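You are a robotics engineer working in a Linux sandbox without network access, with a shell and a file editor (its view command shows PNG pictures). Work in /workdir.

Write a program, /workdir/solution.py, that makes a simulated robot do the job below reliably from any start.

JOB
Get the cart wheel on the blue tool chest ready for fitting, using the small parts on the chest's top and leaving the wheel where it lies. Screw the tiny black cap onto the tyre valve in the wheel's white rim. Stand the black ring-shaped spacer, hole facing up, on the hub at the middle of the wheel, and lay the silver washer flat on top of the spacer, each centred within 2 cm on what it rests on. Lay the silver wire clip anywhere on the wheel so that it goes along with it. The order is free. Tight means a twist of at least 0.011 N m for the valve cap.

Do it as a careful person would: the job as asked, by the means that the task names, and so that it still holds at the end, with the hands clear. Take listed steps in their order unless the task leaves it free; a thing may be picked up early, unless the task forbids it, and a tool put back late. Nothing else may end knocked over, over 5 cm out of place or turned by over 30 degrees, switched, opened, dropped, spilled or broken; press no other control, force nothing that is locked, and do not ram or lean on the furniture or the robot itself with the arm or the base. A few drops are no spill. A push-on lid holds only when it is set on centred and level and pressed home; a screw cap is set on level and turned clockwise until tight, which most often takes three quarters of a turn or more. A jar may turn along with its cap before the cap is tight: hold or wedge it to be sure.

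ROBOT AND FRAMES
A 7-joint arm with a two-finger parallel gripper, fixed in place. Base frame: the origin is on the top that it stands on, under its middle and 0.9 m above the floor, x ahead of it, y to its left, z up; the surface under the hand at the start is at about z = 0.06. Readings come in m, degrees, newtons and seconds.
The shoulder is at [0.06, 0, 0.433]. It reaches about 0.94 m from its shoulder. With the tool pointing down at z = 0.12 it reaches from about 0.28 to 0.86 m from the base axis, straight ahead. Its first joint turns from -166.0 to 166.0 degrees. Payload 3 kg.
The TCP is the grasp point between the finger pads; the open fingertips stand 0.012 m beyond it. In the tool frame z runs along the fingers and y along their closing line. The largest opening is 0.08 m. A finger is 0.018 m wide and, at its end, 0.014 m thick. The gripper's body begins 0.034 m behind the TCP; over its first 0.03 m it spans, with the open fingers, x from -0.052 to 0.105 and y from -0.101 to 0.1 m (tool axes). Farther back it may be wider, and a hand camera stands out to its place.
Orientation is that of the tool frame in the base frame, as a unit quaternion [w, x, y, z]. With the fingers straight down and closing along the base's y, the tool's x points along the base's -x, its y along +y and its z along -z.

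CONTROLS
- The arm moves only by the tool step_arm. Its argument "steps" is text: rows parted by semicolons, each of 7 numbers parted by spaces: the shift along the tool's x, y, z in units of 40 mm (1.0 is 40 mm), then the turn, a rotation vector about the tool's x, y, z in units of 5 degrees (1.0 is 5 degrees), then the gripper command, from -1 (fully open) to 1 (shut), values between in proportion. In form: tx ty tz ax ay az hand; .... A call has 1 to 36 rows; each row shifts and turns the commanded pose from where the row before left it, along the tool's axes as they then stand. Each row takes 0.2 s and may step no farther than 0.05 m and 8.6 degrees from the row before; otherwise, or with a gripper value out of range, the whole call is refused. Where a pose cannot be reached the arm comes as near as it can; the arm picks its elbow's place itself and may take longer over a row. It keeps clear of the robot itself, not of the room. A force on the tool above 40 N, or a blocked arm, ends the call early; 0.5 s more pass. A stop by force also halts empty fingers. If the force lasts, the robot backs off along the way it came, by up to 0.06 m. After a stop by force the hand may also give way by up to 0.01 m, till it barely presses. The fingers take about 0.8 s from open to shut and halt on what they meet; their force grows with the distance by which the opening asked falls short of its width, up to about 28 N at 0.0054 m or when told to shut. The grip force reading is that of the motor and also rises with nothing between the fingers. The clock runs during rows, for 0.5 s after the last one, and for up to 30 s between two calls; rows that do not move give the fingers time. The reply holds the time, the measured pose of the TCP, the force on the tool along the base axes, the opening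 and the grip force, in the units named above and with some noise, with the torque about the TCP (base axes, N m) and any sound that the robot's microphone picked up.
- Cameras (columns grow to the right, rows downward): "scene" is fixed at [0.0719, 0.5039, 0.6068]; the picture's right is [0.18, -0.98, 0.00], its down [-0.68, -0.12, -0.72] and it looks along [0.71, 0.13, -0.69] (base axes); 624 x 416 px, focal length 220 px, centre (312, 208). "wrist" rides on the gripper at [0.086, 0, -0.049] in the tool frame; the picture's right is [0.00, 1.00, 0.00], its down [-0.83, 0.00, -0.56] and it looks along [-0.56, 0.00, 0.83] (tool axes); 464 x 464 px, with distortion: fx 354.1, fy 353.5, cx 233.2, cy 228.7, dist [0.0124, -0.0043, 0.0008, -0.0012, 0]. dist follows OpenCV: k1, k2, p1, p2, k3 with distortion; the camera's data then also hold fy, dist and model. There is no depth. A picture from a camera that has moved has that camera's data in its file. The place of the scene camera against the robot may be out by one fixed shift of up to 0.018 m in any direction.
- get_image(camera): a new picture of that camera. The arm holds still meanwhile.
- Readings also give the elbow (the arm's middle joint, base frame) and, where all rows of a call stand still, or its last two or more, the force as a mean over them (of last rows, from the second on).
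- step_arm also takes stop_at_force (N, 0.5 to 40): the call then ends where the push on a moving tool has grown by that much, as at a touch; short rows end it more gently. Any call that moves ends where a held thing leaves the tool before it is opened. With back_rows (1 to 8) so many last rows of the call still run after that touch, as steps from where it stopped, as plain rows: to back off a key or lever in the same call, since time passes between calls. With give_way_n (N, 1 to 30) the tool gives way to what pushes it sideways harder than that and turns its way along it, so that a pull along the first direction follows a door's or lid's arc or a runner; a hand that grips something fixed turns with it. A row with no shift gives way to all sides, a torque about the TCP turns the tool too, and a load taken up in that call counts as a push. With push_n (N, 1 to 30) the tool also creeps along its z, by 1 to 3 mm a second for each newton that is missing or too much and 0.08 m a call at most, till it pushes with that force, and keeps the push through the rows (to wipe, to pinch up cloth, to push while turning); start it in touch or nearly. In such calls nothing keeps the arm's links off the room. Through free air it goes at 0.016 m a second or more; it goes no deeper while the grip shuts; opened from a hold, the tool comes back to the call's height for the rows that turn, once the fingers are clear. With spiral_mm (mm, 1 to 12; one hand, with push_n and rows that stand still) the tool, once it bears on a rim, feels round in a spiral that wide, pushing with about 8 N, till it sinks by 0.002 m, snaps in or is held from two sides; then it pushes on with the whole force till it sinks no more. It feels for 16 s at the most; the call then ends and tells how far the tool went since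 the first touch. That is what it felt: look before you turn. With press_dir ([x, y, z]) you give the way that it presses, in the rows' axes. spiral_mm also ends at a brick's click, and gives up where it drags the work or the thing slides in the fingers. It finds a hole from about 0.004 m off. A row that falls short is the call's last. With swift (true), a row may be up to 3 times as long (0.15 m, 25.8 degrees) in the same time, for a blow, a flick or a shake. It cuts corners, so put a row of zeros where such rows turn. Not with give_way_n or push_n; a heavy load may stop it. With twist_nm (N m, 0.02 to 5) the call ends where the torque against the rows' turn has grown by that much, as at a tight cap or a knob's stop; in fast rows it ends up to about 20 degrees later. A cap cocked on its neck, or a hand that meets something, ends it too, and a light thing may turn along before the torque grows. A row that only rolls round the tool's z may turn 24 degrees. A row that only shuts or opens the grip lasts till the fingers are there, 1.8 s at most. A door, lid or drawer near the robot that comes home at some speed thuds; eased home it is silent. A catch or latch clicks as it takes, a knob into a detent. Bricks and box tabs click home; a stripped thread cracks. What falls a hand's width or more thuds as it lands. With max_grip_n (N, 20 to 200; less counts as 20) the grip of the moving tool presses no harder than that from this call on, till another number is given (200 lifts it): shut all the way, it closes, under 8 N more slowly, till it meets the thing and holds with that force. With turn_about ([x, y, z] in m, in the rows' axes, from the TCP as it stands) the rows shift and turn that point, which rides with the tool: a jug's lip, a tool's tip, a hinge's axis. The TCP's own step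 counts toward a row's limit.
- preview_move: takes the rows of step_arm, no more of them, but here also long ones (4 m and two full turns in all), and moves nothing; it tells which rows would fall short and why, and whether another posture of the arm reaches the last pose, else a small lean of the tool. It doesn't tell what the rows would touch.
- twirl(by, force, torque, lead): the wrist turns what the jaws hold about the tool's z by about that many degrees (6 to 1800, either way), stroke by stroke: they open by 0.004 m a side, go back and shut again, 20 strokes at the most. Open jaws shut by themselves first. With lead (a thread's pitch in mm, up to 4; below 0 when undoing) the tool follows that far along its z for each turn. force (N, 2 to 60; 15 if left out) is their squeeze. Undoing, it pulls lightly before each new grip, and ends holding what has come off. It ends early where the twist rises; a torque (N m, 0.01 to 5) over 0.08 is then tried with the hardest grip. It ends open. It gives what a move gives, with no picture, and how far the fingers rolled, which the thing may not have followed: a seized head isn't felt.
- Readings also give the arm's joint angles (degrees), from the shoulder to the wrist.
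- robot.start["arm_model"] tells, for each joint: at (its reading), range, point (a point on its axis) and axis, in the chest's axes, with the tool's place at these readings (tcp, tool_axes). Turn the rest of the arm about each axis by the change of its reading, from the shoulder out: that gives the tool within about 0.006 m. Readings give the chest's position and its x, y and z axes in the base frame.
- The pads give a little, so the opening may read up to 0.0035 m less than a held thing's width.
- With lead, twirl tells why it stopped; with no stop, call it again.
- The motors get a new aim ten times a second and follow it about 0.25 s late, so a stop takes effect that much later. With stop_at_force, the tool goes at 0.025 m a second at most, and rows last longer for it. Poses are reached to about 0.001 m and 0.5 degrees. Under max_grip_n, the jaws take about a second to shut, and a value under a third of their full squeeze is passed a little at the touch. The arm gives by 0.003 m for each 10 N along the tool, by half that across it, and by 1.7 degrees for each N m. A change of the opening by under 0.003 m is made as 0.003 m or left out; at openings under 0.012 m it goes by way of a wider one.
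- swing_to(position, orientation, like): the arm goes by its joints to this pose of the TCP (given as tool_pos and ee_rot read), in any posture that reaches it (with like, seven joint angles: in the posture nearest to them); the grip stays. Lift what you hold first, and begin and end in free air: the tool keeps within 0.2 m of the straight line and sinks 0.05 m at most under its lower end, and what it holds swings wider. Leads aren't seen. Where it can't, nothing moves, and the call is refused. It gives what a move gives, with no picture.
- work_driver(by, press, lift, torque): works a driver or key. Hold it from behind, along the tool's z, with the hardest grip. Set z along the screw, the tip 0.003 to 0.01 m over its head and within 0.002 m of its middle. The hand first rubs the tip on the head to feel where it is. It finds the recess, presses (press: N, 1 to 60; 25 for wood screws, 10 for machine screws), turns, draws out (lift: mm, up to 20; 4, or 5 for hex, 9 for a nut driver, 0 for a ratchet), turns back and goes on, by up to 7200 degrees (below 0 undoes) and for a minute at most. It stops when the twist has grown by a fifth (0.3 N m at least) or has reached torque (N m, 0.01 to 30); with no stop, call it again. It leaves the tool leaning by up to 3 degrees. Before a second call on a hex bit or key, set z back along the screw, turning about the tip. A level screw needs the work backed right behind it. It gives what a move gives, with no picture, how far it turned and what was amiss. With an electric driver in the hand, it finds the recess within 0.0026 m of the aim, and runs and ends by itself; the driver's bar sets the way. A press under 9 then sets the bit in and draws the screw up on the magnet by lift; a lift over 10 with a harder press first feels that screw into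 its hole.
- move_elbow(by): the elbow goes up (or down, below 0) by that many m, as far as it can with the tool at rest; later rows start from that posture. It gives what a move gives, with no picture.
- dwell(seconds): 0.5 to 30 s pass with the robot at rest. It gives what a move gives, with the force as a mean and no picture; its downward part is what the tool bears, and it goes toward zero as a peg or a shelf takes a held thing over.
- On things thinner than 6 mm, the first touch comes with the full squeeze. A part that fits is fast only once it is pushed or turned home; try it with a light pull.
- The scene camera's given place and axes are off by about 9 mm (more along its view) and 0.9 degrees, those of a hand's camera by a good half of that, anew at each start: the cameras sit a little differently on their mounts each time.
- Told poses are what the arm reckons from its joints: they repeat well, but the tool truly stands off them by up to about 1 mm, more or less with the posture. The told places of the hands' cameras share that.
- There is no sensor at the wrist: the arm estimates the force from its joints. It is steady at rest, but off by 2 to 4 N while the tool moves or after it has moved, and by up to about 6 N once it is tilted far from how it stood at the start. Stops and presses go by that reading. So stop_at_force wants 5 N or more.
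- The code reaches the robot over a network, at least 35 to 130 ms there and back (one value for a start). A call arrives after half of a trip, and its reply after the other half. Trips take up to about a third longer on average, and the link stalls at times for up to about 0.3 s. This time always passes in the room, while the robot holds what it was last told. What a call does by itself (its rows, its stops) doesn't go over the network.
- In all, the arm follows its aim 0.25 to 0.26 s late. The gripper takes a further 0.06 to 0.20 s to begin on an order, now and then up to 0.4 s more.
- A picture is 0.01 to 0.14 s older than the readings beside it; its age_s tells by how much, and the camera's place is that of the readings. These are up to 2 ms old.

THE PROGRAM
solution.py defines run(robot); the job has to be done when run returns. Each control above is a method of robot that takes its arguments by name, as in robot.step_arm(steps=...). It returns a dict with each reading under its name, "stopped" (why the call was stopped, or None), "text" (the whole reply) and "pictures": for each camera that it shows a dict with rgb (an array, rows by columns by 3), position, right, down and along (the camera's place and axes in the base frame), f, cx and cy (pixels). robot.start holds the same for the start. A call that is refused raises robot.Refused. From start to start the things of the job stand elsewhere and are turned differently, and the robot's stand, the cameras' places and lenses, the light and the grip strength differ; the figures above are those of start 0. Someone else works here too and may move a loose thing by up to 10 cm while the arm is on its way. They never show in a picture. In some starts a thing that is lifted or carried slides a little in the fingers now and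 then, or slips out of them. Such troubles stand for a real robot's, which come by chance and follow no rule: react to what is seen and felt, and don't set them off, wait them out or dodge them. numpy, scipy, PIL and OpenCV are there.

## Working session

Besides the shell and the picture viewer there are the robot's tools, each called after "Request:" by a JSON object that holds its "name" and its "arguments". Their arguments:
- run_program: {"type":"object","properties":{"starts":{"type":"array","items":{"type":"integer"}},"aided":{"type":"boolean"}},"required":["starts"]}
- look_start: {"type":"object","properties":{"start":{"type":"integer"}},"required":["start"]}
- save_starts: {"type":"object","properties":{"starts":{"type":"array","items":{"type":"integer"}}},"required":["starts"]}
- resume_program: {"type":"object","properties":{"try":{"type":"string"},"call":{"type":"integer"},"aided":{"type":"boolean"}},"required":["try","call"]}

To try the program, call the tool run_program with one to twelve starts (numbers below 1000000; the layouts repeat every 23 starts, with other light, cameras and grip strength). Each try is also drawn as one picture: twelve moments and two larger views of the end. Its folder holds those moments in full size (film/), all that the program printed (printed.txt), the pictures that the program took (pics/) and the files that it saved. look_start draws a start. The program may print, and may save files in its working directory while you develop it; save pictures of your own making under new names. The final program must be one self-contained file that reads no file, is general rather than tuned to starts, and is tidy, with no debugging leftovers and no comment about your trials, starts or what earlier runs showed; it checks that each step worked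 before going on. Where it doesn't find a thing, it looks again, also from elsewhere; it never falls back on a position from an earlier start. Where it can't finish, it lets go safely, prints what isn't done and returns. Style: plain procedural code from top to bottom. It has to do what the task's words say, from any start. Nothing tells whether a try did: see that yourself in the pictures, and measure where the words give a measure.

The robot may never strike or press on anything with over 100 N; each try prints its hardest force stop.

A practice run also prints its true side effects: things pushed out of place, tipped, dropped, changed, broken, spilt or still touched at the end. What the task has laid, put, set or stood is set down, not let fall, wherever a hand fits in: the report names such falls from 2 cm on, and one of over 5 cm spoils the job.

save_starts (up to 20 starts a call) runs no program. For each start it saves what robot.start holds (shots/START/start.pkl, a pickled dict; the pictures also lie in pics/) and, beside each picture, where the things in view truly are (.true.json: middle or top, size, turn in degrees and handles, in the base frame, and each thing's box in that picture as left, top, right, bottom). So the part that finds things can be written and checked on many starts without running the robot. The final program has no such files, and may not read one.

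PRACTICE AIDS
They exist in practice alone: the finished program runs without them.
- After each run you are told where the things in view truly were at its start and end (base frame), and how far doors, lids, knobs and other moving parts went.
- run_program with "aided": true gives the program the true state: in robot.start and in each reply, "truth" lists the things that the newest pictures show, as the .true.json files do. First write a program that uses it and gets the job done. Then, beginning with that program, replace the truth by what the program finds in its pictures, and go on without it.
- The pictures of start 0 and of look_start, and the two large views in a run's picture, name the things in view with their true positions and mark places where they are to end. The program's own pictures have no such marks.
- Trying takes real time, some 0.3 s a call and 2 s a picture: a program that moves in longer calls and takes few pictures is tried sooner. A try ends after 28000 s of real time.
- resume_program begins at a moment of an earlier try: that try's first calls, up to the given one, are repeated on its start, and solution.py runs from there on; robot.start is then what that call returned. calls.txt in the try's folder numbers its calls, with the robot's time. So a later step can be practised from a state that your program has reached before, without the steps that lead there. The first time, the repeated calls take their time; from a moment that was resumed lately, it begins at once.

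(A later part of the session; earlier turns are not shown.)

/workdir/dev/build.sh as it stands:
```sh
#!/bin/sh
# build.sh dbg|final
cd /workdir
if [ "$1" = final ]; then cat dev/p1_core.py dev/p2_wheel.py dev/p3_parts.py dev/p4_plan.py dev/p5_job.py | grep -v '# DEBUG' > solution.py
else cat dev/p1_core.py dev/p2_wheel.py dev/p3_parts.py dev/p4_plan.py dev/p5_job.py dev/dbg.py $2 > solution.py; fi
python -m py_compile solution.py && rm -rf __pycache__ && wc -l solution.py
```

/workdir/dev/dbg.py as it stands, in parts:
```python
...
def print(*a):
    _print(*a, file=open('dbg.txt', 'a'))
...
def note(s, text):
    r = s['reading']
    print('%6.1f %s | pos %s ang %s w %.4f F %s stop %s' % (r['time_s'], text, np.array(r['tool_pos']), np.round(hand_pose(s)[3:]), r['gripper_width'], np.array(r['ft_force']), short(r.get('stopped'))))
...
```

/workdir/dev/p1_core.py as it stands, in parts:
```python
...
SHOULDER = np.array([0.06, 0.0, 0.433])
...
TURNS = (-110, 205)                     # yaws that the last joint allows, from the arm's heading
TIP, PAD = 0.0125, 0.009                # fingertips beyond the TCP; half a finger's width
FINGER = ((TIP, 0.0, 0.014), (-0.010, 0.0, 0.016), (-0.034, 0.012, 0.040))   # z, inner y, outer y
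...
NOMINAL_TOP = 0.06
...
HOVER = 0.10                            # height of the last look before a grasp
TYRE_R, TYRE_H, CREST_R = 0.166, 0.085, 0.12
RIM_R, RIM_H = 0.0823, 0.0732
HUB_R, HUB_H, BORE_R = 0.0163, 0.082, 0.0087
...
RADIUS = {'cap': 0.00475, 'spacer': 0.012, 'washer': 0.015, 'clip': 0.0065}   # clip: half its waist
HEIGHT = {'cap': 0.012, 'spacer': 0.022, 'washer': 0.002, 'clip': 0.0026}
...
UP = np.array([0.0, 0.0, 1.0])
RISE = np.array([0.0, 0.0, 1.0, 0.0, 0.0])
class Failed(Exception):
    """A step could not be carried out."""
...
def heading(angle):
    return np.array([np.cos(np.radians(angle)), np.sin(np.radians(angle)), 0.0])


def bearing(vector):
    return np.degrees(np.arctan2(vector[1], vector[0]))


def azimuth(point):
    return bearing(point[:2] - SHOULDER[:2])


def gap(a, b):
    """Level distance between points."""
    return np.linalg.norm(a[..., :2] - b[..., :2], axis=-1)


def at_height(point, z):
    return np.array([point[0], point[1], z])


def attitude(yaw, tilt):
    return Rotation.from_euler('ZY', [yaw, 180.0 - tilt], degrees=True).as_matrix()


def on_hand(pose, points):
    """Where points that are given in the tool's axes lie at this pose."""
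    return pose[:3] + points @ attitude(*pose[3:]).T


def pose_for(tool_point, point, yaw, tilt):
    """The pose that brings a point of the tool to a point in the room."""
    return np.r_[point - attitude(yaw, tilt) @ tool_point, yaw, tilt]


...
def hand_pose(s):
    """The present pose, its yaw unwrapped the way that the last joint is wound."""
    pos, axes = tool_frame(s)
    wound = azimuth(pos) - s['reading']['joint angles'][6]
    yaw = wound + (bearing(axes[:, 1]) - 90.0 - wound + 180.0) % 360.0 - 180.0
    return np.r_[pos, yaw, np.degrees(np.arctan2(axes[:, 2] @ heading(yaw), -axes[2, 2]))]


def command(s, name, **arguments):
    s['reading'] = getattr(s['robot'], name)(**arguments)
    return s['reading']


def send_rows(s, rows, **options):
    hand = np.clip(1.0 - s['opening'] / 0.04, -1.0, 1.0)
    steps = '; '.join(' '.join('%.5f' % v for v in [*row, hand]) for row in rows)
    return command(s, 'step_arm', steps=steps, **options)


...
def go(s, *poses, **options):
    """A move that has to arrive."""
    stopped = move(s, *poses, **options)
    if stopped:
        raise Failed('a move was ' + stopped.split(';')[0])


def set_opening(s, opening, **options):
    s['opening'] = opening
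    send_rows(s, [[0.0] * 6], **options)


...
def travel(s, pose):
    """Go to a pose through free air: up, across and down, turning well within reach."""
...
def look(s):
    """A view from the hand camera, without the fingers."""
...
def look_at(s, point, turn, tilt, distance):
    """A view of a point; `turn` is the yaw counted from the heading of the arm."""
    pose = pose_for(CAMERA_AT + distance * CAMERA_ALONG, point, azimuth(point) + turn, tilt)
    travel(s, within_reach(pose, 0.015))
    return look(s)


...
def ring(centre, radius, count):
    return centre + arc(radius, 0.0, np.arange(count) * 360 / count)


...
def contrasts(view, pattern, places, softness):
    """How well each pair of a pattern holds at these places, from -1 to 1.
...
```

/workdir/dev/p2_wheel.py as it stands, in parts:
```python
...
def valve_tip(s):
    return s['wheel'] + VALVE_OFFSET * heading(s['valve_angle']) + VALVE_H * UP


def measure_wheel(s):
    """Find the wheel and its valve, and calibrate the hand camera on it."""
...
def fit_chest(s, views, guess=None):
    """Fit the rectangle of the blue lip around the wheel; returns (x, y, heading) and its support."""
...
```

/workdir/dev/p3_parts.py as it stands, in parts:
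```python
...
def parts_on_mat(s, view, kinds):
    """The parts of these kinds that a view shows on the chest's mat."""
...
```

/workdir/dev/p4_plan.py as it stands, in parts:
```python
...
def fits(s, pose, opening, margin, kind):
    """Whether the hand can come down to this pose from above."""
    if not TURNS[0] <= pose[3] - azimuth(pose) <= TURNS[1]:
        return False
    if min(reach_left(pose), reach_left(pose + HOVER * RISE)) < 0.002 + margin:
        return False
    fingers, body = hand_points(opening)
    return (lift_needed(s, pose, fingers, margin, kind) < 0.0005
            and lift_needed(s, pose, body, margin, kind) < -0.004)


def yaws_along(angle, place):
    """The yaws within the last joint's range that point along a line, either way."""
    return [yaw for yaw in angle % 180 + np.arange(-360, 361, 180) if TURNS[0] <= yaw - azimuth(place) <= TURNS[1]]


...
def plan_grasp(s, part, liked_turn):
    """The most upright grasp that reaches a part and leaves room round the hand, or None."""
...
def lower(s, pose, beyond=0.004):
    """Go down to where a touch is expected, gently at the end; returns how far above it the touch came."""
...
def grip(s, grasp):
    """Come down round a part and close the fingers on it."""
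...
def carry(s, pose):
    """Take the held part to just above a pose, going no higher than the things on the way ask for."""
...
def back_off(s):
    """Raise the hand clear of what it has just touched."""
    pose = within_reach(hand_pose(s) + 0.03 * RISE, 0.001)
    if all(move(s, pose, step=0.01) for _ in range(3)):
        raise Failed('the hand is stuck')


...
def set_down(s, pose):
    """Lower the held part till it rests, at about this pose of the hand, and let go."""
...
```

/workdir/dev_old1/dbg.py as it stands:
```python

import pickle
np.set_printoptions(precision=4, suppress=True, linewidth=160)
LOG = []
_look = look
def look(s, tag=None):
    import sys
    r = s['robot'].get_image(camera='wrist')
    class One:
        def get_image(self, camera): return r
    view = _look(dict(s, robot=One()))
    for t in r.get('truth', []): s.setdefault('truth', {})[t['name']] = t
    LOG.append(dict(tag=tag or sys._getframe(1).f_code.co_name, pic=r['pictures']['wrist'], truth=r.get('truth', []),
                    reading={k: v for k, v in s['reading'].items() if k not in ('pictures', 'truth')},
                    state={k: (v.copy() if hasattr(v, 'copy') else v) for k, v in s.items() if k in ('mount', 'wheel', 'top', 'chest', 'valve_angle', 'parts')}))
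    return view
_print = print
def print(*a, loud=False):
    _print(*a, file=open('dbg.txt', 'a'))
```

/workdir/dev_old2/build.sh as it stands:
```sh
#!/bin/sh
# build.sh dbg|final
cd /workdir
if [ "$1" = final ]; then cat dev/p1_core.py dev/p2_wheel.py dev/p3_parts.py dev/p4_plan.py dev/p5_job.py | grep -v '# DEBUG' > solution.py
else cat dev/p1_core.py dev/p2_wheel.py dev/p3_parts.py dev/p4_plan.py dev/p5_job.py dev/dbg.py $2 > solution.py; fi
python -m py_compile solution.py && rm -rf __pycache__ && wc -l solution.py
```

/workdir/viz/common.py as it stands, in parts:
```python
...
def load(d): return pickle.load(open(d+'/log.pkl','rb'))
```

```bash
cd /workdir; cat dev/p5_job.py; cat dev/dbg.py
```

```text
# ---------------------------------------------------------------- the job

def placing_yaw(s):
    """A yaw at the wheel with which tilted fingers lean toward the robot, or else the nearer of two."""
    tilt, away = s['held']['tilt'], azimuth(s['wheel'])
    if abs(tilt) < 9:
        return away + (180 if tool_angles(s)[0] - away > 90 else 0)
    return away + (180 if tilt > 0 else 0)


def hand_at(s, foot, yaw):
    """The TCP's place that puts the foot of the held part at this point."""
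    return foot + Rotation.from_euler('z', yaw, degrees=True).apply(s['held']['offset'])


def bring_to_wheel(s):
    """Carry the held part over the wheel and make sure that the wheel lies where it did."""
    yaw, tilt = placing_yaw(s), s['held']['tilt']
    travel(s, camera_on(s['wheel'] + RIM_H * UP, yaw, tilt, 0.18), yaw, tilt)
    centre, share = fit_circle(look(s), s['wheel'] + RIM_H * UP, RIM_R, -1, (12, 4))
    print('wheel check', centre - s['wheel'], share)  # DEBUG
    if share < 0.4 or gap(centre, s['wheel']) > 0.003:
        raise Failed('the wheel has moved')
    if not holding(s, s['held']['kind']):
        raise Failed('it slipped from the fingers')
    return yaw


def release(s):
    pos, (yaw, tilt) = tool_pose(s)[0], tool_angles(s)
    set_opening(s, s['reading']['gripper_width'] + 0.009)
    s['held'] = None
    go(s, pos + 0.03 * UP, yaw, tilt, step=0.01)


def set_down(s, foot, yaw):
    """Lower the held part till it rests with its foot at this point, and let go."""
    pos, tilt = hand_at(s, foot, yaw), s['held']['tilt']
    travel(s, pos + 0.03 * UP, yaw, tilt)
    look(s, 'over')  # DEBUG
    touch = lower(s, pos, yaw, tilt)
    note(s, 'touch %s' % touch)  # DEBUG
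    if touch is None or touch > 0.008:
        raise Failed('it did not come to rest where it should')
    release(s)


def valve_tip(s):
    return s['wheel'] + VALVE_OFFSET * heading(s['valve_angle']) + VALVE_H * UP


def fit_cap(s):
    yaw, tilt = bring_to_wheel(s), s['held']['tilt']
    pos = hand_at(s, valve_tip(s), yaw)
    travel(s, pos + 0.03 * UP, yaw, tilt)
    look(s, 'over')  # DEBUG
    go(s, pos + 0.005 * UP, yaw, tilt)
    look(s, 'near')  # DEBUG
    touch = lower(s, pos, yaw, tilt, 0.008)
    note(s, 'touch %s' % touch)  # DEBUG
    if touch is None:
        raise Failed('the cap missed the valve')
    send_rows(s, [[0.0] * 6] * 10, push_n=5, spiral_mm=4, press_dir=list(attitude(yaw, tilt).T @ -UP))
    s['aim'] = None
    note(s, 'spiral %s' % (tool_pose(s)[0] - pos))  # DEBUG
    look(s, 'seated')  # DEBUG
    top = tool_pose(s)[0] - pos + valve_tip(s)
    set_opening(s, 0.018)
    s['held'] = None
    go(s, top + grasp_offset('cap', yaw, 0.0), yaw, step=0.002)
    look(s, 'opened')  # DEBUG
    for _ in range(8):
        reading = command(s, 'twirl', by=360, force=10, torque=0.03, lead=0.8)
        s['aim'] = None
        note(s, 'twirl %s' % reading.get('fingers rolled'))  # DEBUG
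        if reading['stopped']:
            break
    s['opening'] = 0.018
    look(s, 'tight')  # DEBUG
    go(s, tool_pose(s)[0] + 0.03 * UP, *tool_angles(s), step=0.01)


def lay_clip(s):
    yaw = bring_to_wheel(s)
    set_down(s, s['wheel'] + CREST_R * heading(yaw + 90) + TYRE_H * UP, yaw)


def stand_spacer(s):
    set_down(s, s['wheel'] + HUB_H * UP, bring_to_wheel(s))


def lay_washer(s):
    set_down(s, s['wheel'] + (HUB_H + HEIGHT['spacer']) * UP, bring_to_wheel(s))


STEPS = {'cap': fit_cap, 'clip': lay_clip, 'spacer': stand_spacer, 'washer': lay_washer}


def run(robot):
    s = {'robot': robot, 'reading': robot.start, 'aim': None, 'opening': 0.08, 'mount': np.zeros(6),
         'top': NOMINAL_TOP, 'parts': {}, 'loose': set(STEPS), 'held': None}
    views = measure_wheel(s)
    s['chest'] = fit_chest(s, [s['scene']] + views)[0]
    views = survey(s, *SURVEYS[0])
    s['chest'] = fit_chest(s, views, s['chest'])[0]
    note_parts(s, views)
    for kind, step in STEPS.items():
        try:
            pick(s, kind, 180)
            step(s)
            s['loose'].discard(kind)
            look_at(s, s['wheel'] + HUB_H * UP, 180, -5, 0.2)
        except Failed as failure:
            note(s, 'FAILED %s %s' % (kind, failure))  # DEBUG
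            look(s, 'failed')  # DEBUG
            s['opening'] = 0.04
            go(s, tool_pose(s)[0] + 0.03 * UP, *tool_angles(s), step=0.01)
            look_at(s, at_height(tool_pose(s)[0], s['top']), 180, -25, 0.3)


import pickle, sys, traceback, copy
np.set_printoptions(precision=4, suppress=True, linewidth=200)
LOG = []
SHORT = {'valve cap': 'cap', 'wheel spacer': 'spacer', 'axle washer': 'washer', 'axle clip': 'clip', 'cart wheel': 'wheel'}
_look = look
def look(s, tag=None):
    r = s['robot'].get_image(camera='wrist')
    class One:
        def get_image(self, camera): return r
    view = _look(dict(s, robot=One()))
    f = sys._getframe(1)
    while f.f_code.co_name in ('look_at', '<listcomp>'): f = f.f_back
    LOG.append(dict(tag=tag or f.f_code.co_name, pic=r['pictures']['wrist'], truth=r.get('truth', []),
                    reading={k: v for k, v in s['reading'].items() if k not in ('pictures', 'truth')},
                    state={k: copy.deepcopy(v) for k, v in s.items() if k not in ('robot', 'reading', 'scene')}))
    line = 'LOOK %d %s t=%.0f' % (len(LOG) - 1, LOG[-1]['tag'], s['reading']['time_s'])
    if s.get('held'):
        for t in r.get('truth', []):
            if SHORT.get(t['name']) == s['held']['part']['kind']:
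                pos, axes = tool_frame(s)
                line += ' inhand %s want %s tilt %s' % ((1000 * axes.T @ (np.array(t['centre']) - pos)).round(1), (1000*s['held']['point']).round(1), t.get('tilt'))
    print(line)
    return view
_print = print
def print(*a):
    _print(*a, file=open('dbg.txt', 'a'))
def short(t): return t and t.split(';')[0].replace('the force on the tool changed by as much as was asked', 'touch').replace('stopped in ', '')[:70]
def note(s, text):
    r = s['reading']
    print('%6.1f %s | pos %s ang %s w %.4f F %s stop %s' % (r['time_s'], text, np.array(r['tool_pos']), np.round(hand_pose(s)[3:]), r['gripper_width'], np.array(r['ft_force']), short(r.get('stopped'))))
_command = command
def command(s, name, **arguments):
    r = _command(s, name, **arguments)
    extra = {k: v for k, v in r.items() if k not in s['robot'].start and k not in ('stopped', 'text', 'pictures', 'truth')}
    if r['stopped'] or 'heard' in extra: print('  %.1f %s STOP %s %s' % (r['time_s'], name, short(r['stopped']), {k: v for k, v in extra.items() if k in ('heard', 'fingers rolled') or 'went' in k}))
    return r
_run = run
def run(robot):
    try:
        _run(robot)
    except Exception:
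        print(traceback.format_exc()); _print('EXCEPTION', traceback.format_exc().splitlines()[-1])
    finally:
        pickle.dump(LOG, open('log.pkl', 'wb'))
```

```bash
cd /workdir; cat dev_old2/p4_plan.py; cat viz/common.py; cat viz/pick.py
```

```text
# ---------------------------------------------------------------- getting about

def go(s, pos, yaw, tilt=0.0, **options):
    """A straight move that has to arrive."""
    stopped = move(s, pos, yaw, tilt, **options)
    if stopped:
        raise Failed('a move was stopped: ' + stopped)


def pulled_in(pos, radius):
    """The place brought to within a level distance of the shoulder."""
    return pos - heading(azimuth(pos)) * max(gap(pos, SHOULDER) - radius, 0.0)


def travel(s, pos, yaw, tilt=0.0):
    """Go to a pose through free air: up, across and down. Wide turns are made well within reach."""
    last = (tool_pose(s)[0], *tool_angles(s))
    start, end = (at_height(p, max(p[2], s['top'] + CLEAR_H)) for p in (last[0], pos))
    way = [(start, *last[1:]), (end, yaw, tilt), (pos, yaw, tilt)]
    if abs(yaw - last[1]) > 30:
        way[1:1] = [(pulled_in(start, 0.7), *last[1:]), (pulled_in(end, 0.7), yaw, tilt)]
    elif gap(start, end) < 0.015 and abs(yaw - last[1]) + abs(tilt - last[2]) < 6:
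        way = way[2:]
    for pose in way:
        if np.linalg.norm(pose[0] - last[0]) > 0.002 or abs(pose[1] - last[1]) + abs(pose[2] - last[2]) > 1:
            go(s, *pose)
            last = pose


def look_at(s, point, turn, tilt, distance):
    """A view of a point; `turn` is the yaw counted from the direction in which the arm points."""
    yaw = azimuth(point) + turn
    pos = camera_on(point, yaw, tilt, distance)
    while reach_left(pos, attitude(yaw, tilt)) < 0.015:
        pos = pulled_in(pos, gap(pos, SHOULDER) - 0.005)
    travel(s, pos, yaw, tilt)
    return look(s)


def lower(s, pos, yaw, tilt, beyond=0.004):
    """Go down to where a touch is expected, gently at the end; returns how high above it the touch came."""
    stopped = move(s, pos + 0.005 * UP, yaw, tilt, step=0.005, stop_at_force=7)
    stopped = stopped or move(s, pos - beyond * UP, yaw, tilt, step=0.001, stop_at_force=5)
    return tool_pose(s)[0][2] - pos[2] if stopped else None


# ---------------------------------------------------------------- searching

SURVEYS = (((180, -25), [(0.12, -0.1), (0.24, -0.1), (0.24, 0.1), (0.12, 0.1)]),
           ((90, -5), [(x, y) for y in (-0.12, 0.12) for x in (0.24, 0.08, -0.08, -0.24)]),
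           ((0, -5), [(x, y) for y in (0.12, -0.12) for x in (-0.24, -0.08, 0.08, 0.24)]))


def survey(s, slant, places):
    """Views of places on the chest, given in its own axes."""
    middle, along, across = at_height(s['chest'], s['top']), heading(s['chest'][2]), heading(s['chest'][2] + 90)
    return [look_at(s, middle + x * along + y * across, *slant, 0.28) for x, y in places]


def note_parts(s, views):
    """Remember the best sight of each loose part in these views; returns the kinds that were seen."""
    sights = [part for view in views for part in parts_on_mat(s, view, s['loose']).values()]
    for part in sorted(sights, key=lambda part: part['score']):
        s['parts'][part['kind']] = part
    return {part['kind'] for part in sights}


def search(s, kind):
    """Look the chest over, from one side after another, till a part is found."""
    for slant, places in SURVEYS:
        for first in range(0, len(places), 4):
            if kind in note_parts(s, survey(s, slant, places[first:first + 4])):
                return
    raise Failed('it was not found')


# ---------------------------------------------------------------- grasping

def hand_points(opening):
    """Points on the fingers, and on the gripper's body, its camera and the wrist, in the tool's axes."""
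    fingers = [(x, side * (opening / 2 + y), z) for side in (-1, 1) for z, inner, outer in FINGER
               for y in np.linspace(inner, outer, 4) for x in np.linspace(-0.009, 0.009, 5)]
    body = [(x, y, z) for z in (-0.034, -0.064) for xs, ys in (((-0.032, 0.032, 5), (-0.102, 0.102, 13)),
                                                               ((-0.052, 0.105, 11), (-0.03, 0.03, 5)))
            for x in np.linspace(*xs) for y in np.linspace(*ys)]
    return np.array(fingers), np.vstack([body, ring(-0.1 * UP, 0.055, 12), ring(-0.16 * UP, 0.115, 24)])


def room(s, points, kind):
    """The least distance of the points from the lip, the tyre and the other loose parts."""
    height = points[:, 2] - s['top']
    beyond_shoulder = np.linalg.norm((points - s['wheel'])[:, :2], axis=1) - (TYRE_R - 0.022)
    distances = [np.maximum(inside_lip(s['chest'], points), height - LIP_H),
                 np.hypot(beyond_shoulder.clip(0), (height - TYRE_H + 0.025).clip(0)) - 0.025]
    for other in s['parts'].values():
        if other['kind'] != kind:
            centres, radius = outline(other)
            aside = np.linalg.norm((points[:, None] - centres)[..., :2], axis=-1).min(axis=1) - radius
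            distances.append(np.maximum(aside, height - HEIGHT[other['kind']]))
    return np.min(distances)


def grasp_offset(kind, yaw, tilt):
    """The TCP's place, from the middle of a part's foot, with the pads centred on the part."""
    pad = np.array([(x, 0.0, z) for x in np.linspace(-0.009, 0.009, 19) for z in np.linspace(-0.01, TIP, 24)])
    pad = pad @ attitude(yaw, tilt).T
    rise = FINGERS_ABOVE[kind] - pad[:, 2].min()
    return at_height(-pad[pad[:, 2] + rise < HEIGHT[kind]].mean(axis=0), rise)


def plan_grasp(s, part, liked_turn):
    """The most upright pose of the hand that reaches a part and has room round it."""
    kind, away = part['kind'], azimuth(part['pos'])
    yaws = away + np.arange(-110, 201, 10)
    if kind == 'clip':
        yaws = [yaw for yaw in part['angle'] + np.arange(-720, 721, 180) if -110 <= yaw - away <= 205]
    options = []
    for play in (0.006, 0.004):
        opening = 2 * (RADIUS[kind] + play)
        fingers, body = hand_points(opening)
        for yaw in yaws:
            for tilt in range(-34, 19, 2):
                axes = attitude(yaw, tilt)
                pos = part['pos'] + grasp_offset(kind, yaw, tilt)
                reach = min(reach_left(pos + z * UP, axes) for z in (0.0, CLEAR_H))
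                if reach < 0.003 or (pos + body @ axes.T)[:, 2].min() < s['top'] + 0.008:
                    continue
                space = room(s, pos + np.vstack([fingers, body]) @ axes.T, kind)
                cost = (abs(tilt) + 0.03 * abs(yaw - away - liked_turn) + 1500 * max(0.012 - reach, 0.0)
                        + 3000 * max(0.008 - space, 0.0) + 5000 * (0.006 - play))
                if space > 0.001:
                    options.append((cost, {'kind': kind, 'pos': pos, 'yaw': yaw, 'tilt': tilt, 'opening': opening}))
    if not options:
        raise Failed('there is no room to grip it')
    return min(options, key=lambda option: option[0])[1]


def holding(s, kind):
    return abs(s['reading']['gripper_width'] - 2 * RADIUS[kind] + 0.001) < 0.0035


def approach(s, kind, liked_turn):
    """Bring the open hand over a part and see it there; returns the grasp."""
    for _ in range(5):
        if kind not in s['parts']:
            search(s, kind)
        grasp = plan_grasp(s, s['parts'][kind], liked_turn)
        s['opening'] = grasp['opening']
        travel(s, grasp['pos'] + HOVER * UP, grasp['yaw'], grasp['tilt'])
        if kind not in note_parts(s, [look(s)]):
            del s['parts'][kind]
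            liked_turn = (liked_turn + 200) % 300 - 110
            continue
        fresh = plan_grasp(s, s['parts'][kind], grasp['yaw'] - azimuth(grasp['pos']))
        if gap(fresh['pos'], grasp['pos']) < 0.012 and abs(fresh['yaw'] - grasp['yaw']) < 25:
            return fresh
    raise Failed('it could not be seen from close by')


def pick(s, kind, liked_turn):
    """Take a part off the mat."""
    grasp = approach(s, kind, liked_turn)
    pos, yaw, tilt = grasp['pos'], grasp['yaw'], grasp['tilt']
    s['opening'] = grasp['opening']
    go(s, pos + HOVER * UP, yaw, tilt)
    if kind in SILVER:
        touch = lower(s, pos, yaw, tilt)
        if touch is None or touch > 0.003:
            raise Failed('the fingers did not come down on the mat')
        pos = at_height(pos, pos[2] + touch + 0.0003)
        go(s, pos, yaw, tilt)
    else:
        go(s, pos, yaw, tilt, step=0.005, stop_at_force=7)
    set_opening(s, 0.0, max_grip_n=20)
    s['held'] = dict(grasp, pos=pos, offset=grasp_offset(kind, 0.0, tilt))
    note(s, 'gripped')  # DEBUG
    if not holding(s, kind):
        raise Failed('the fingers missed it')
    del s['parts'][kind]
    go(s, pos + 0.02 * UP, yaw, tilt, step=0.01)
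    if not holding(s, kind):
        raise Failed('it slipped from the fingers')
for f in ('p1_core','p2_wheel','p3_parts'): exec(open(f'dev/{f}.py').read())
import pickle, glob, sys, time
from collections import defaultdict
sys.path.insert(0,'viz'); from mont import montage
np.set_printoptions(precision=4, suppress=True, linewidth=160)
NAME={'valve cap':'cap','wheel spacer':'spacer','axle washer':'washer','axle clip':'clip','cart wheel':'wheel'}
def view_of(l,**over):
    class R:
        def get_image(self,camera): return {'pictures':{'wrist':l['pic']}}
    s=dict(l['state'],robot=R(),reading=l['reading']); s.setdefault('mount',np.zeros(6)); s.update(over); return s,look(s)
def load(d): return pickle.load(open(d+'/log.pkl','rb'))
import sys,pickle,numpy as np; sys.path.insert(0,'viz'); from mont import montage
import glob,cv2
# usage: pick.py cols gamma scale run:idx,idx ...
ims=[];labs=[]
for a in sys.argv[4:]:
    r,ii=a.split(':'); L=pickle.load(open(glob.glob('runs/%s_start%s'%tuple(r.split('_')))[0]+'/log.pkl','rb'))
    for i in ii.split(','):
        for j in ([int(i)] if i.lstrip('-').isdigit() else [k for k,l in enumerate(L) if l['tag']==i]):
            im=((L[j]['pic']['rgb'][:,:,::-1]/255.)**float(sys.argv[2])*255).astype(np.uint8)
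            ims.append(cv2.resize(im,None,fx=float(sys.argv[3]),fy=float(sys.argv[3]),interpolation=cv2.INTER_AREA)); labs.append('%s %d %s'%(r,j,L[j]['tag']))
montage(ims,int(sys.argv[1]),'viz/m.png',labs)
```

```bash
cd /workdir; ls runs; cat runs/016_start30/dbg.txt; cat runs/016_start34/dbg.txt; cat shots/7/*.true.json 2>/dev/null | head -c 2500; ls shots/7 shots/7/*
```

```text
002_start1
004_start13
005_start13
006_start13
007_start13
008_start13
009_start13
010_start2
011_start13
012_start13
013_start1
013_start25
014_start23
014_start26
014_start27
014_start28
014_start30
014_start31
014_start33
014_start34
014_start35
014_start37
014_start43
014_start45
015_start23
016_start25
016_start27
016_start28
016_start30
016_start33
016_start34
017_start31
017_start33
LOOK 0 find_wheel t=2
LOOK 1 measure_wheel t=3
LOOK 2 measure_wheel t=6
LOOK 3 measure_wheel t=9
LOOK 4 measure_wheel t=12
LOOK 5 measure_wheel t=16
LOOK 6 measure_wheel t=17
LOOK 7 survey t=19
LOOK 8 survey t=21
LOOK 9 survey t=23
LOOK 10 survey t=24
LOOK 11 approach t=35
  43.4 gripped | pos [0.5103 0.5655 0.0767] ang [141.  -0.] w 0.0082 F [-0.5 -0.9 -0.1] stop None
  47.5 step_arm STOP stopped in row 1: the held thing left the tool; the commanded pose is now the measured one {"joints allow a turn about the tool's z of": [230.0, -140.0], 'heard': 'thud', 'stopped in row 1': 'the held thing left the tool; the commanded pose is now the measured one'}
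  47.5 FAILED cap a move was stopped: stopped in row 1: the held thing left the tool; the commanded pose is now the measured one | pos [0.4956 0.5471 0.2105] ang [141.  -0.] w 0.0000 F [ 1.2 -0.9 -1.7] stop stopped in row 1: the held thing left the tool; the commanded pose is now the measured one
LOOK 12 failed t=48 inhand [178.6 -10.3 139.6] size [0.01, 0.009, 0.012]
LOOK 13 run t=52 inhand [-73.  181.9 198.1] size [0.01, 0.009, 0.012]
LOOK 14 approach t=56 inhand [ -6.  -70.5 110. ] size [0.01, 0.009, 0.012]
  66.0 step_arm STOP stopped in row 8: the force on the tool changed by as much as was asked; the commanded pose now lies on the row's line, as far along as the tool got {"joints allow a turn about the tool's z of": [320.0, -20.0], 'stopped in row 8': "the force on the tool changed by as much as was asked; the commanded pose now lies on the row's line, as far along as the tool got"}
  68.5 gripped | pos [0.7065 0.4017 0.0745] ang [226.   6.] w 0.0118 F [0.9 0.7 1. ] stop None
  71.0 step_arm STOP stopped in row 3: the held thing left the tool; the commanded pose is now the measured one {"joints allow a turn about the tool's z of": [330.0, -20.0], 'heard': 'thud', 'stopped in row 3': 'the held thing left the tool; the commanded pose is now the measured one'}
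  71.0 FAILED clip a move was stopped: stopped in row 3: the held thing left the tool; the commanded pose is now the measured one | pos [0.7057 0.4011 0.2104] ang [226.   6.] w 0.0000 F [-1.4  1.8  1.2] stop stopped in row 3: the held thing left the tool; the commanded pose is now the measured one
LOOK 15 failed t=71 inhand [  8.   20.4 149.4] size [0.016, 0.003, 0.048]
LOOK 16 run t=74 inhand [-83.6  21.2 199.2] size [0.016, 0.003, 0.048]
LOOK 17 approach t=78 inhand [ -9.7 244.9 121.6] size [0.016, 0.003, 0.048]
  86.0 gripped | pos [0.5377 0.5503 0.0804] ang [229.   0.] w 0.0235 F [-0.8  0.5  0.2] stop None
  91.2 step_arm STOP stopped in row 7: the held thing left the tool; the commanded pose is now the measured one {"joints allow a turn about the tool's z of": [340.0, -70.0], 'heard': 'thud', 'stopped in row 7': 'the held thing left the tool; the commanded pose is now the measured one'}
  91.2 FAILED spacer a move was stopped: stopped in row 7: the held thing left the tool; the commanded pose is now the measured one | pos [0.5268 0.2961 0.2342] ang [212.  -0.] w 0.0132 F [ 0.6 -0.8  0.1] stop stopped in row 7: the held thing left the tool; the commanded pose is now the measured one
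LOOK 18 failed t=91 inhand [  9.9 -13.9 116.2] size [0.024, 0.024, 0.022]
LOOK 19 run t=94 inhand [-49.  -13.9 152.2] size [0.024, 0.024, 0.022]
LOOK 20 approach t=98 inhand [-286.4   92.9  -65.1] size [0.024, 0.024, 0.022]
  106.7 step_arm STOP stopped in row 9: the force on the tool changed by as much as was asked; the commanded pose now lies on the row's line, as far along as the tool got {"joints allow a turn about the tool's z of": [310.0, -40.0], 'stopped in row 9': "the force on the tool changed by as much as was asked; the commanded pose now lies on the row's line, as far along as the tool got"}
 109.4 gripped | pos [0.6731 0.577  0.0753] ang [223. -24.] w 0.0269 F [ 0.6 -0.8 -1.4] stop None
LOOK 21 bring_to_wheel t=119 inhand [-2.9  0.1 14.3] size [0.03, 0.03, 0.002]
wheel check [-0.0002  0.0001  0.0732] 0.8125
LOOK 22 over t=120 inhand [-3.2 -0.  14.9] size [0.03, 0.03, 0.002]
 124.9 touch None | pos [0.5121 0.2875 0.1772] ang [ 32. -24.] w 0.0269 F [ 0.5  1.2 -0.3] stop None
 124.9 FAILED washer it did not come to rest where it should | pos [0.5121 0.2875 0.1772] ang [ 32. -24.] w 0.0269 F [ 0.5  1.2 -0.3] stop None
LOOK 23 failed t=125 inhand [-2.6  0.4 14.4] size [0.03, 0.03, 0.002]
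LOOK 24 run t=133 inhand [-49.6  -0.4 122.3] size [0.03, 0.03, 0.002]
LOOK 0 find_wheel t=2
LOOK 1 measure_wheel t=3
LOOK 2 measure_wheel t=6
LOOK 3 measure_wheel t=8
LOOK 4 measure_wheel t=12
LOOK 5 measure_wheel t=15
LOOK 6 measure_wheel t=16
LOOK 7 survey t=19
LOOK 8 survey t=20
LOOK 9 survey t=22
LOOK 10 survey t=24
LOOK 11 approach t=32
  40.9 gripped | pos [0.51   0.5658 0.0773] ang [231.   0.] w 0.0092 F [ 0.3 -0.1  0.1] stop None
LOOK 12 bring_to_wheel t=46 inhand [-0.9 -0.5 10.9] size [0.01, 0.009, 0.012]
wheel check [0.0001 0.0004 0.0732] 0.8020833333333334
LOOK 13 over t=48 inhand [-1.3 -0.2 12.3] size [0.01, 0.009, 0.012]
LOOK 14 near t=49 inhand [-0.9 -0.6 11.6] size [0.01, 0.009, 0.012]
  52.0 step_arm STOP stopped in row 7: the force on the tool changed by as much as was asked; the commanded pose now lies on the row's line, as far along as the tool got {"joints allow a turn about the tool's z of": [340.0, -70.0], 'stopped in row 7': "the force on the tool changed by as much as was asked; the commanded pose now lies on the row's line, as far along as the tool got"}
  52.0 touch 0.000358834551333731 | pos [0.4263 0.3312 0.1505] ang [220.  -0.] w 0.0085 F [ 0.5 -0.1  1.5] stop stopped in row 7: the force on the tool changed by as much as was asked; the commanded pose now lies on the row's line, as far along as the tool got
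  56.0 step_arm STOP stopped in row 10: it sank and bears again, or is held from two sides; the commanded pose is now the measured one {'mean force': [-0.11, -0.68, 5.0], "joints allow a turn about the tool's z of": [340.0, -70.0], 'the tool went since the first touch': [0.0007, 0.0009, -0.0054], 'stopped in row 10': 'it sank and bears again, or is held from two sides; the commanded pose is now the measured one'}
  56.0 spiral [ 0.0013  0.001  -0.005 ] | pos [0.4269 0.3325 0.1451] ang [220.  -0.] w 0.0085 F [-0.4 -0.2  1.3] stop stopped in row 10: it sank and bears again, or is held from two sides; the commanded pose is now the measured one
LOOK 15 seated t=56 inhand [-1.  -0.2 11.1] size [0.01, 0.009, 0.012]
LOOK 16 opened t=58
  81.0 twirl 360.0 | pos [0.4261 0.3311 0.1451] ang [40.  0.] w 0.0154 F [ 1.2  0.1 -0.3] stop None
 131.9 twirl 360.0 | pos [0.4257 0.332  0.1439] ang [40.  0.] w 0.0154 F [ 0.   0.  -0.1] stop None
 169.9 twirl 360.0 | pos [0.4259 0.3316 0.1424] ang [41.  0.] w 0.0154 F [ 0.7 -0.2  1.4] stop None
  180.8 twirl STOP the twist at the wrist rose to the torque asked for {'mean force': [0.58, 0.19, 0.25], 'fingers rolled': 2.0, 'strokes': 2}
 180.8 twirl 2.0 | pos [0.426  0.3319 0.1423] ang [36.  0.] w 0.0154 F [0.3 0.3 0.2] stop the twist at the wrist rose to the torque asked for
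LOOK 17 tight t=181
LOOK 18 run t=189
LOOK 19 approach t=192
  201.3 step_arm STOP stopped in row 9: the force on the tool changed by as much as was asked; the commanded pose now lies on the row's line, as far along as the tool got {"joints allow a turn about the tool's z of": [330.0, -30.0], 'stopped in row 9': "the force on the tool changed by as much as was asked; the commanded pose now lies on the row's line, as far along as the tool got"}
 203.5 gripped | pos [0.706  0.4009 0.0725] ang [226.   0.] w 0.0120 F [-0.2  0.   0.7] stop None
LOOK 20 bring_to_wheel t=208 inhand [ 4.4 -1.7 11.5] size [0.016, 0.003, 0.048]
wheel check [0.0001 0.0003 0.0732] 0.8333333333333334
LOOK 21 over t=211 inhand [ 4.3 -2.8 11.9] size [0.016, 0.003, 0.048]
  215.5 step_arm STOP stopped in row 9: the force on the tool changed by as much as was asked; the commanded pose now lies on the row's line, as far along as the tool got {"joints allow a turn about the tool's z of": [360.0, -60.0], 'stopped in row 9': "the force on the tool changed by as much as was asked; the commanded pose now lies on the row's line, as far along as the tool got"}
 215.5 touch -0.0010411654486662814 | pos [0.4756 0.1972 0.1576] ang [220.  -0.] w 0.0120 F [-0.7  0.5  1.2] stop stopped in row 9: the force on the tool changed by as much as was asked; the commanded pose now lies on the row's line, as far along as the tool got
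LOOK 22 run t=221
LOOK 23 approach t=225
 232.8 gripped | pos [0.6276 0.5495 0.0813] ang [194.  -4.] w 0.0232 F [-0.7  0.   0.9] stop None
LOOK 24 bring_to_wheel t=238 inhand [-2.2 -0.3 10.6] size [0.024, 0.024, 0.022]
wheel check [0.0001 0.0002 0.0732] 0.75
LOOK 25 over t=240 inhand [-1.4 -0.5 10.5] size [0.024, 0.024, 0.022]
  243.9 step_arm STOP stopped in row 6: the force on the tool changed by as much as was asked; the commanded pose now lies on the row's line, as far along as the tool got {"joints allow a turn about the tool's z of": [350.0, -80.0], 'stopped in row 6': "the force on the tool changed by as much as was asked; the commanded pose now lies on the row's line, as far along as the tool got"}
 243.9 touch -3.8524340611190144e-05 | pos [0.402  0.2848 0.1639] ang [220.  -4.] w 0.0232 F [ 0.4 -0.5  0.6] stop stopped in row 6: the force on the tool changed by as much as was asked; the commanded pose now lies on the row's line, as far along as the tool got
LOOK 26 run t=248
LOOK 27 approach t=252
  261.4 step_arm STOP stopped in row 10: the force on the tool changed by as much as was asked; the commanded pose now lies on the row's line, as far along as the tool got {"joints allow a turn about the tool's z of": [310.0, -40.0], 'stopped in row 10': "the force on the tool changed by as much as was asked; the commanded pose now lies on the row's line, as far along as the tool got"}
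 264.1 gripped | pos [0.6676 0.5123 0.0735] ang [220.  -6.] w 0.0269 F [ 0.3 -0.4  1. ] stop None
  267.9 step_arm STOP stopped in row 4: the held thing left the tool; the commanded pose is now the measured one {"joints allow a turn about the tool's z of": [330.0, -60.0], 'heard': 'thud', 'stopped in row 4': 'the held thing left the tool; the commanded pose is now the measured one'}
 267.9 FAILED washer a move was stopped: stopped in row 4: the held thing left the tool; the commanded pose is now the measured one | pos [0.5814 0.4378 0.2194] ang [220.  -6.] w 0.0005 F [ 0.1  0.1 -0.1] stop stopped in row 4: the held thing left the tool; the commanded pose is now the measured one
LOOK 28 failed t=268 inhand [ 22.2 -11.4 161.7] size [0.03, 0.03, 0.002]
LOOK 29 run t=270 inhand [-46.6 -11.1 215.9] size [0.03, 0.03, 0.002]
shots/7/start.pkl

shots/7:
pics
start.pkl

shots/7/pics:
000_scene.json
000_scene.png
000_scene.true.json
000_wrist.json
000_wrist.png
000_wrist.true.json
```

```bash
cd /workdir; python -c "
import pickle
d=pickle.load(open('shots/7/start.pkl','rb'))
print(d.keys()); 
import pprint; pprint.pprint(d['arm_model'],width=200)
"; cat shots/7/pics/000_scene.true.json | head -c 1800; cat viz/tj.py
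```

```text
dict_keys(['stopped', 'text', 'time_s', 'tool_pos', 'ee_rot', 'ft_force', 'torque', 'gripper_width', 'grip_force', 'joint angles', 'elbow', 'chest position', 'chest axes', 'pictures', 'arm_model'])
{'at': [40.22, 2.39, 0.34, 132.81, -0.05, 44.72, 40.65],
 'axis': [[0.0, 0.0, 1.0], [-0.6458, 0.7635, 0.0], [0.0319, 0.027, 0.9991], [-0.6503, 0.7597, 0.0002], [0.5351, 0.4583, -0.7097], [-0.6507, 0.7593, -0.0003], [0.0011, 0.0005, -1.0]],
 'point': [[0.06, 0.0, 0.0], [0.06, 0.0, 0.0], [0.0701, 0.0085, 0.3158], [0.1327, 0.0621, 0.3123], [0.3827, 0.2762, 0.0979], [0.3827, 0.2762, 0.0979], [0.4496, 0.3335, -0.009]],
 'range': [[-164.0, 164.0], [-99.0, 99.0], [-164.0, 164.0], [6.0, 174.0], [-164.0, 164.0], [-33.0, 179.0], [-209.0, 119.0]],
 'slides': [False, False, False, False, False, False, False],
 'tcp': [0.4497, 0.3335, -0.109],
 'tool_axes': [[-1.0, 0.0009, -0.0011], [0.0009, 1.0, 0.0005], [0.0011, 0.0005, -1.0]]}
{"time_s": 0.0, "things": [{"name": "cart wheel", "centre": [0.513, 0.288, 0.103], "size": [0.33, 0.33, 0.085], "yaw": 47.0, "tilt": 0, "foot_top_z": [0.06, 0.145], "box": [335, 226, 478, 341]}, {"name": "wheel spacer", "centre": [0.537, 0.55, 0.071], "size": [0.024, 0.024, 0.022], "yaw": -46.0, "tilt": 0, "foot_top_z": [0.06, 0.082], "box": [292, 294, 302, 308]}, {"name": "axle washer", "centre": [0.671, 0.576, 0.061], "size": [0.03, 0.03, 0.002], "yaw": 37.0, "tilt": 0, "foot_top_z": [0.06, 0.062], "box": [270, 265, 281, 273]}, {"name": "axle clip", "centre": [0.707, 0.405, 0.061], "size": [0.016, 0.003, 0.048], "yaw": 135.0, "tilt": 90, "foot_top_z": [0.06, 0.063], "box": [323, 246, 338, 253]}, {"name": "top tool chest drawer", "centre": [0.467, 0.452, -0.03], "handles": [[0.352, 0.567, 0.012]], "moves": "slides", "axis": [-0.71, 0.71, 0.0], "now":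 0.0, "shut_open": [0.0, 0.375], "box": [202, 316, 396, 416]}]}exec(open('viz/common.py').read()); exec(open('dev/p4_plan.py').read())
for d in sorted(glob.glob('runs/01[34]_*')):
    L=load(d)
    if 'chest' not in L[-1]['state']: continue
    s=dict(L[-1]['state'],parts={},loose=set(RADIUS)); note_parts(s,[view_of(l)[1] for l in L if l['tag']=='survey']); t=time.time(); out=[]
    for k in ('cap','clip','spacer','washer'):
        if k not in s['parts']: out.append(k+' none'); continue
        try:
            g=plan_grasp(s,s['parts'][k],180); out.append('%s r%.3f %d/%d %.0f'%(k,gap(g['pos'],SHOULDER),g['yaw']-azimuth(g['pos']),g['tilt'],g['opening']*1000))
        except Failed: out.append(k+' NO r%.3f'%gap(s['parts'][k]['pos'],SHOULDER))
        del s['parts'][k]
    print(d[-2:],out,round(time.time()-t,1))
```

View /workdir/start0/pics/000_scene.png

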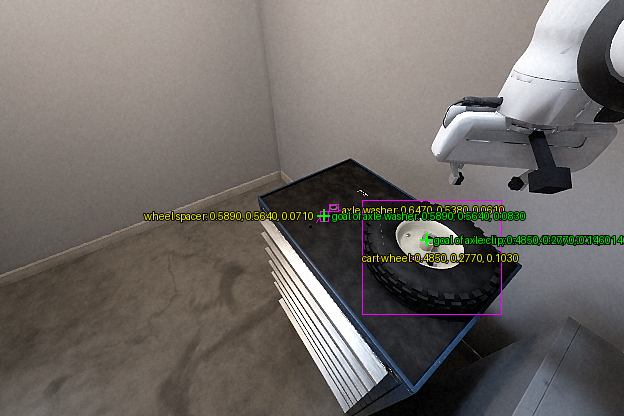

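```bash
cd /workdir; python - <<'EOF'
import re
p='dev/p4_plan.py'; t=open(p).read()
t=t.replace("""    if not TURNS[0] <= pose[3] - azimuth(pose) <= TURNS[1]:
        return False
""","""    turn = pose[3] - azimuth(pose)
    if not TURNS[0] <= turn <= TURNS[1] or pose[4] * heading(turn)[0] > np.interp(gap(pose, SHOULDER), *LEAN_OUT):
        return False
""")
open(p,'w').write(t)
p='dev/p1_core.py'; t=open(p).read()
t=t.replace("""TIP, PAD = 0.0125""","""LEAN_OUT = ((0.3, 0.8), (7, 54))        # distances, and how far the fingers can lean outward there
TIP, PAD = 0.0125""")
open(p,'w').write(t)
EOF
cat > dev/p5_job.py <<'EOF'


# ---------------------------------------------------------------- finding and taking a part

SURVEYS = (((180, -25), [(0.12, -0.1), (0.24, -0.1), (0.24, 0.1), (0.12, 0.1)]),
           ((90, -5), [(x, y) for y in (-0.12, 0.12) for x in (0.24, 0.08, -0.08, -0.24)]),
           ((0, -5), [(x, y) for y in (0.12, -0.12) for x in (-0.24, -0.08, 0.08, 0.24)]))


def survey(s, slant, places):
    """Views of places on the chest, given in its own axes."""
    middle, along, across = at_height(s['chest'], s['top']), heading(s['chest'][2]), heading(s['chest'][2] + 90)
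    return [look_at(s, middle + x * along + y * across, *slant, 0.28) for x, y in places]


def note_parts(s, views):
    """Remember the best sight of each loose part in these views; returns the kinds that were seen."""
    loose = set(RADIUS) - s['done']
    sights = [part for view in views for part in parts_on_mat(s, view, loose).values()]
    for part in sorted(sights, key=lambda part: part['score']):
        s['parts'][part['kind']] = part
    return {part['kind'] for part in sights}


def search(s, kind):
    """Look the chest over, from one side after another, till a part is found."""
    for slant, places in SURVEYS:
        for first in range(0, len(places), 4):
            if kind in note_parts(s, survey(s, slant, places[first:first + 4])):
                return
    raise Failed('it was not found')


def take(s, kind):
    """Get a part into the fingers."""
    liked_turn = 180
    for _ in range(6):
        if kind not in s['parts']:
            search(s, kind)
        grasp = plan_grasp(s, s['parts'][kind], liked_turn)
        if grasp is None:
            raise Failed('there is no room to grip it')
        s['opening'] = grasp['opening']
        travel(s, grasp['pose'] + HOVER * RISE)
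        if kind not in note_parts(s, [look(s)]):
            del s['parts'][kind]
            liked_turn = (liked_turn + 200) % 300 - 110
            continue
        fresh = plan_grasp(s, s['parts'][kind], grasp['pose'][3] - azimuth(grasp['pose']))
        if fresh and gap(fresh['pose'], grasp['pose']) < 0.012 and abs(fresh['pose'][3] - grasp['pose'][3]) < 25:
            return grip(s, fresh)
    raise Failed('it could not be seen from close by')


# ---------------------------------------------------------------- the job

def wheel_in_place(s, view):
    """Whether the white rim's edge runs where it was measured."""
    edge = [ring(np.zeros(3), RIM_R + aside, 96) for aside in (-0.002, 0.002)]
    held = contrasts(view, edge, s['wheel'] + RIM_H * UP, 0.25)
    print('wheel check', np.sum(held > 0.5), np.sum(held != 0))  # DEBUG
    return np.sum(held > 0.5) > 0.6 * np.sum(held != 0)


def bring_to_wheel(s, places):
    """Carry the held part to just above the first of these (point, yaw) that the hand fits at; returns that pose."""
    grasp = s['held']
    for point, yaw in places:
        pose = pose_for(grasp['point'], point, yaw, grasp['pose'][4])
        if fits(s, pose + 0.003 * RISE, grasp['width'], 0.001, grasp['part']['kind']):
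            carry(s, pose)
            if not wheel_in_place(s, look(s)):
                raise Failed('the wheel has moved')
            return pose
    raise Failed('there is no room for the hand at the wheel')


def any_yaw(s, point):
    """The point with all yaws, those nearest to the present one first."""
    return [(point, s['held']['pose'][3] + turn) for turn in sorted(range(-180, 181, 15), key=abs)]


def fit_cap(s):
    """Seat the held cap on the valve and turn it tight."""
    point = s['held']['point']
    pose = bring_to_wheel(s, any_yaw(s, valve_tip(s)))
    touch = lower(s, pose, 0.008)
    note(s, 'touch %s' % touch)  # DEBUG
    if touch is None:
        raise Failed('it missed the valve')
    send_rows(s, [[0.0] * 6] * 10, push_n=5, spiral_mm=4, press_dir=list(attitude(*pose[3:]).T @ -UP))
    s['aim'] = None
    foot = on_hand(hand_pose(s), point)
    note(s, 'spiral %s' % (foot - valve_tip(s)))  # DEBUG
    look(s, 'seated')  # DEBUG
    set_opening(s, 0.018)
    s['held'] = None
    go(s, np.r_[at_height(valve_tip(s), foot[2] + 0.0168), pose[3], 0.0], step=0.002)
    for _ in range(8):
        reading = command(s, 'twirl', by=360, force=10, torque=0.03, lead=0.8)
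        s['aim'] = None
        note(s, 'twirl %s' % reading.get('fingers rolled'))  # DEBUG
        if reading['stopped']:
            break
    look(s, 'tight')  # DEBUG
    back_off(s)


def stand_spacer(s):
    set_down(s, bring_to_wheel(s, any_yaw(s, s['wheel'] + HUB_H * UP)))
    s['parts']['spacer'] = dict(s['parts']['spacer'], pos=s['wheel'] + HUB_H * UP)


def lay_washer(s):
    foot = s['parts']['spacer']['pos'] + HEIGHT['spacer'] * UP
    set_down(s, bring_to_wheel(s, any_yaw(s, foot)))
    s['parts']['washer'] = dict(s['parts']['washer'], pos=foot)


def lay_clip(s):
    """Lay the held clip along the tyre's crest, on the side that it came from."""
    part, yaw = s['held']['part'], s['held']['pose'][3]
    side = bearing(part['pos'] - s['wheel'])
    places = [(s['wheel'] + CREST_R * heading(side + aside) + TYRE_H * UP, turned)
              for aside in (0, 30, -30, 60, -60)
              for turned in sorted(yaws_along(side + aside + 90 + yaw - part['angle'], s['wheel']), key=lambda y: abs(y - yaw))]
    pose = bring_to_wheel(s, places)
    foot = on_hand(pose, s['held']['point'])
    set_down(s, pose)
    s['parts']['clip'] = dict(part, pos=foot, angle=part['angle'] + pose[3] - yaw)


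STEPS = {'cap': fit_cap, 'spacer': stand_spacer, 'washer': lay_washer, 'clip': lay_clip}


def run(robot):
    s = {'robot': robot, 'reading': robot.start, 'aim': None, 'opening': 0.08, 'mount': np.zeros(6),
         'top': NOMINAL_TOP, 'parts': {}, 'done': set(), 'held': None}
    views = measure_wheel(s)
    s['chest'] = fit_chest(s, [s['scene']] + views)[0]
    views = survey(s, *SURVEYS[0])
    s['chest'] = fit_chest(s, views, s['chest'])[0]
    note_parts(s, views)
    for kind, step in STEPS.items():
        for attempt in range(3):
            try:
                take(s, kind)
                step(s)
                s['done'].add(kind)
                if kind == 'cap':
                    del s['parts'][kind]
                look_at(s, s['wheel'] + HUB_H * UP, 180, -5, 0.2)
                break
            except Failed as failure:
                note(s, 'FAILED %s %s' % (kind, failure))  # DEBUG
                look(s, 'failed')  # DEBUG
                s['held'] = None
                s['opening'] = 0.04
                back_off(s)
                for turn in (180, 90):
                    note_parts(s, [look_at(s, at_height(hand_pose(s), s['top']), turn, -5, 0.25)])
    for turn in (180, 90, 0):  # DEBUG
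        look_at(s, s['wheel'] + HUB_H * UP, turn, 5, 0.25)  # DEBUG
EOF
dev/build.sh dbg
```

```text
1031 solution.py
```

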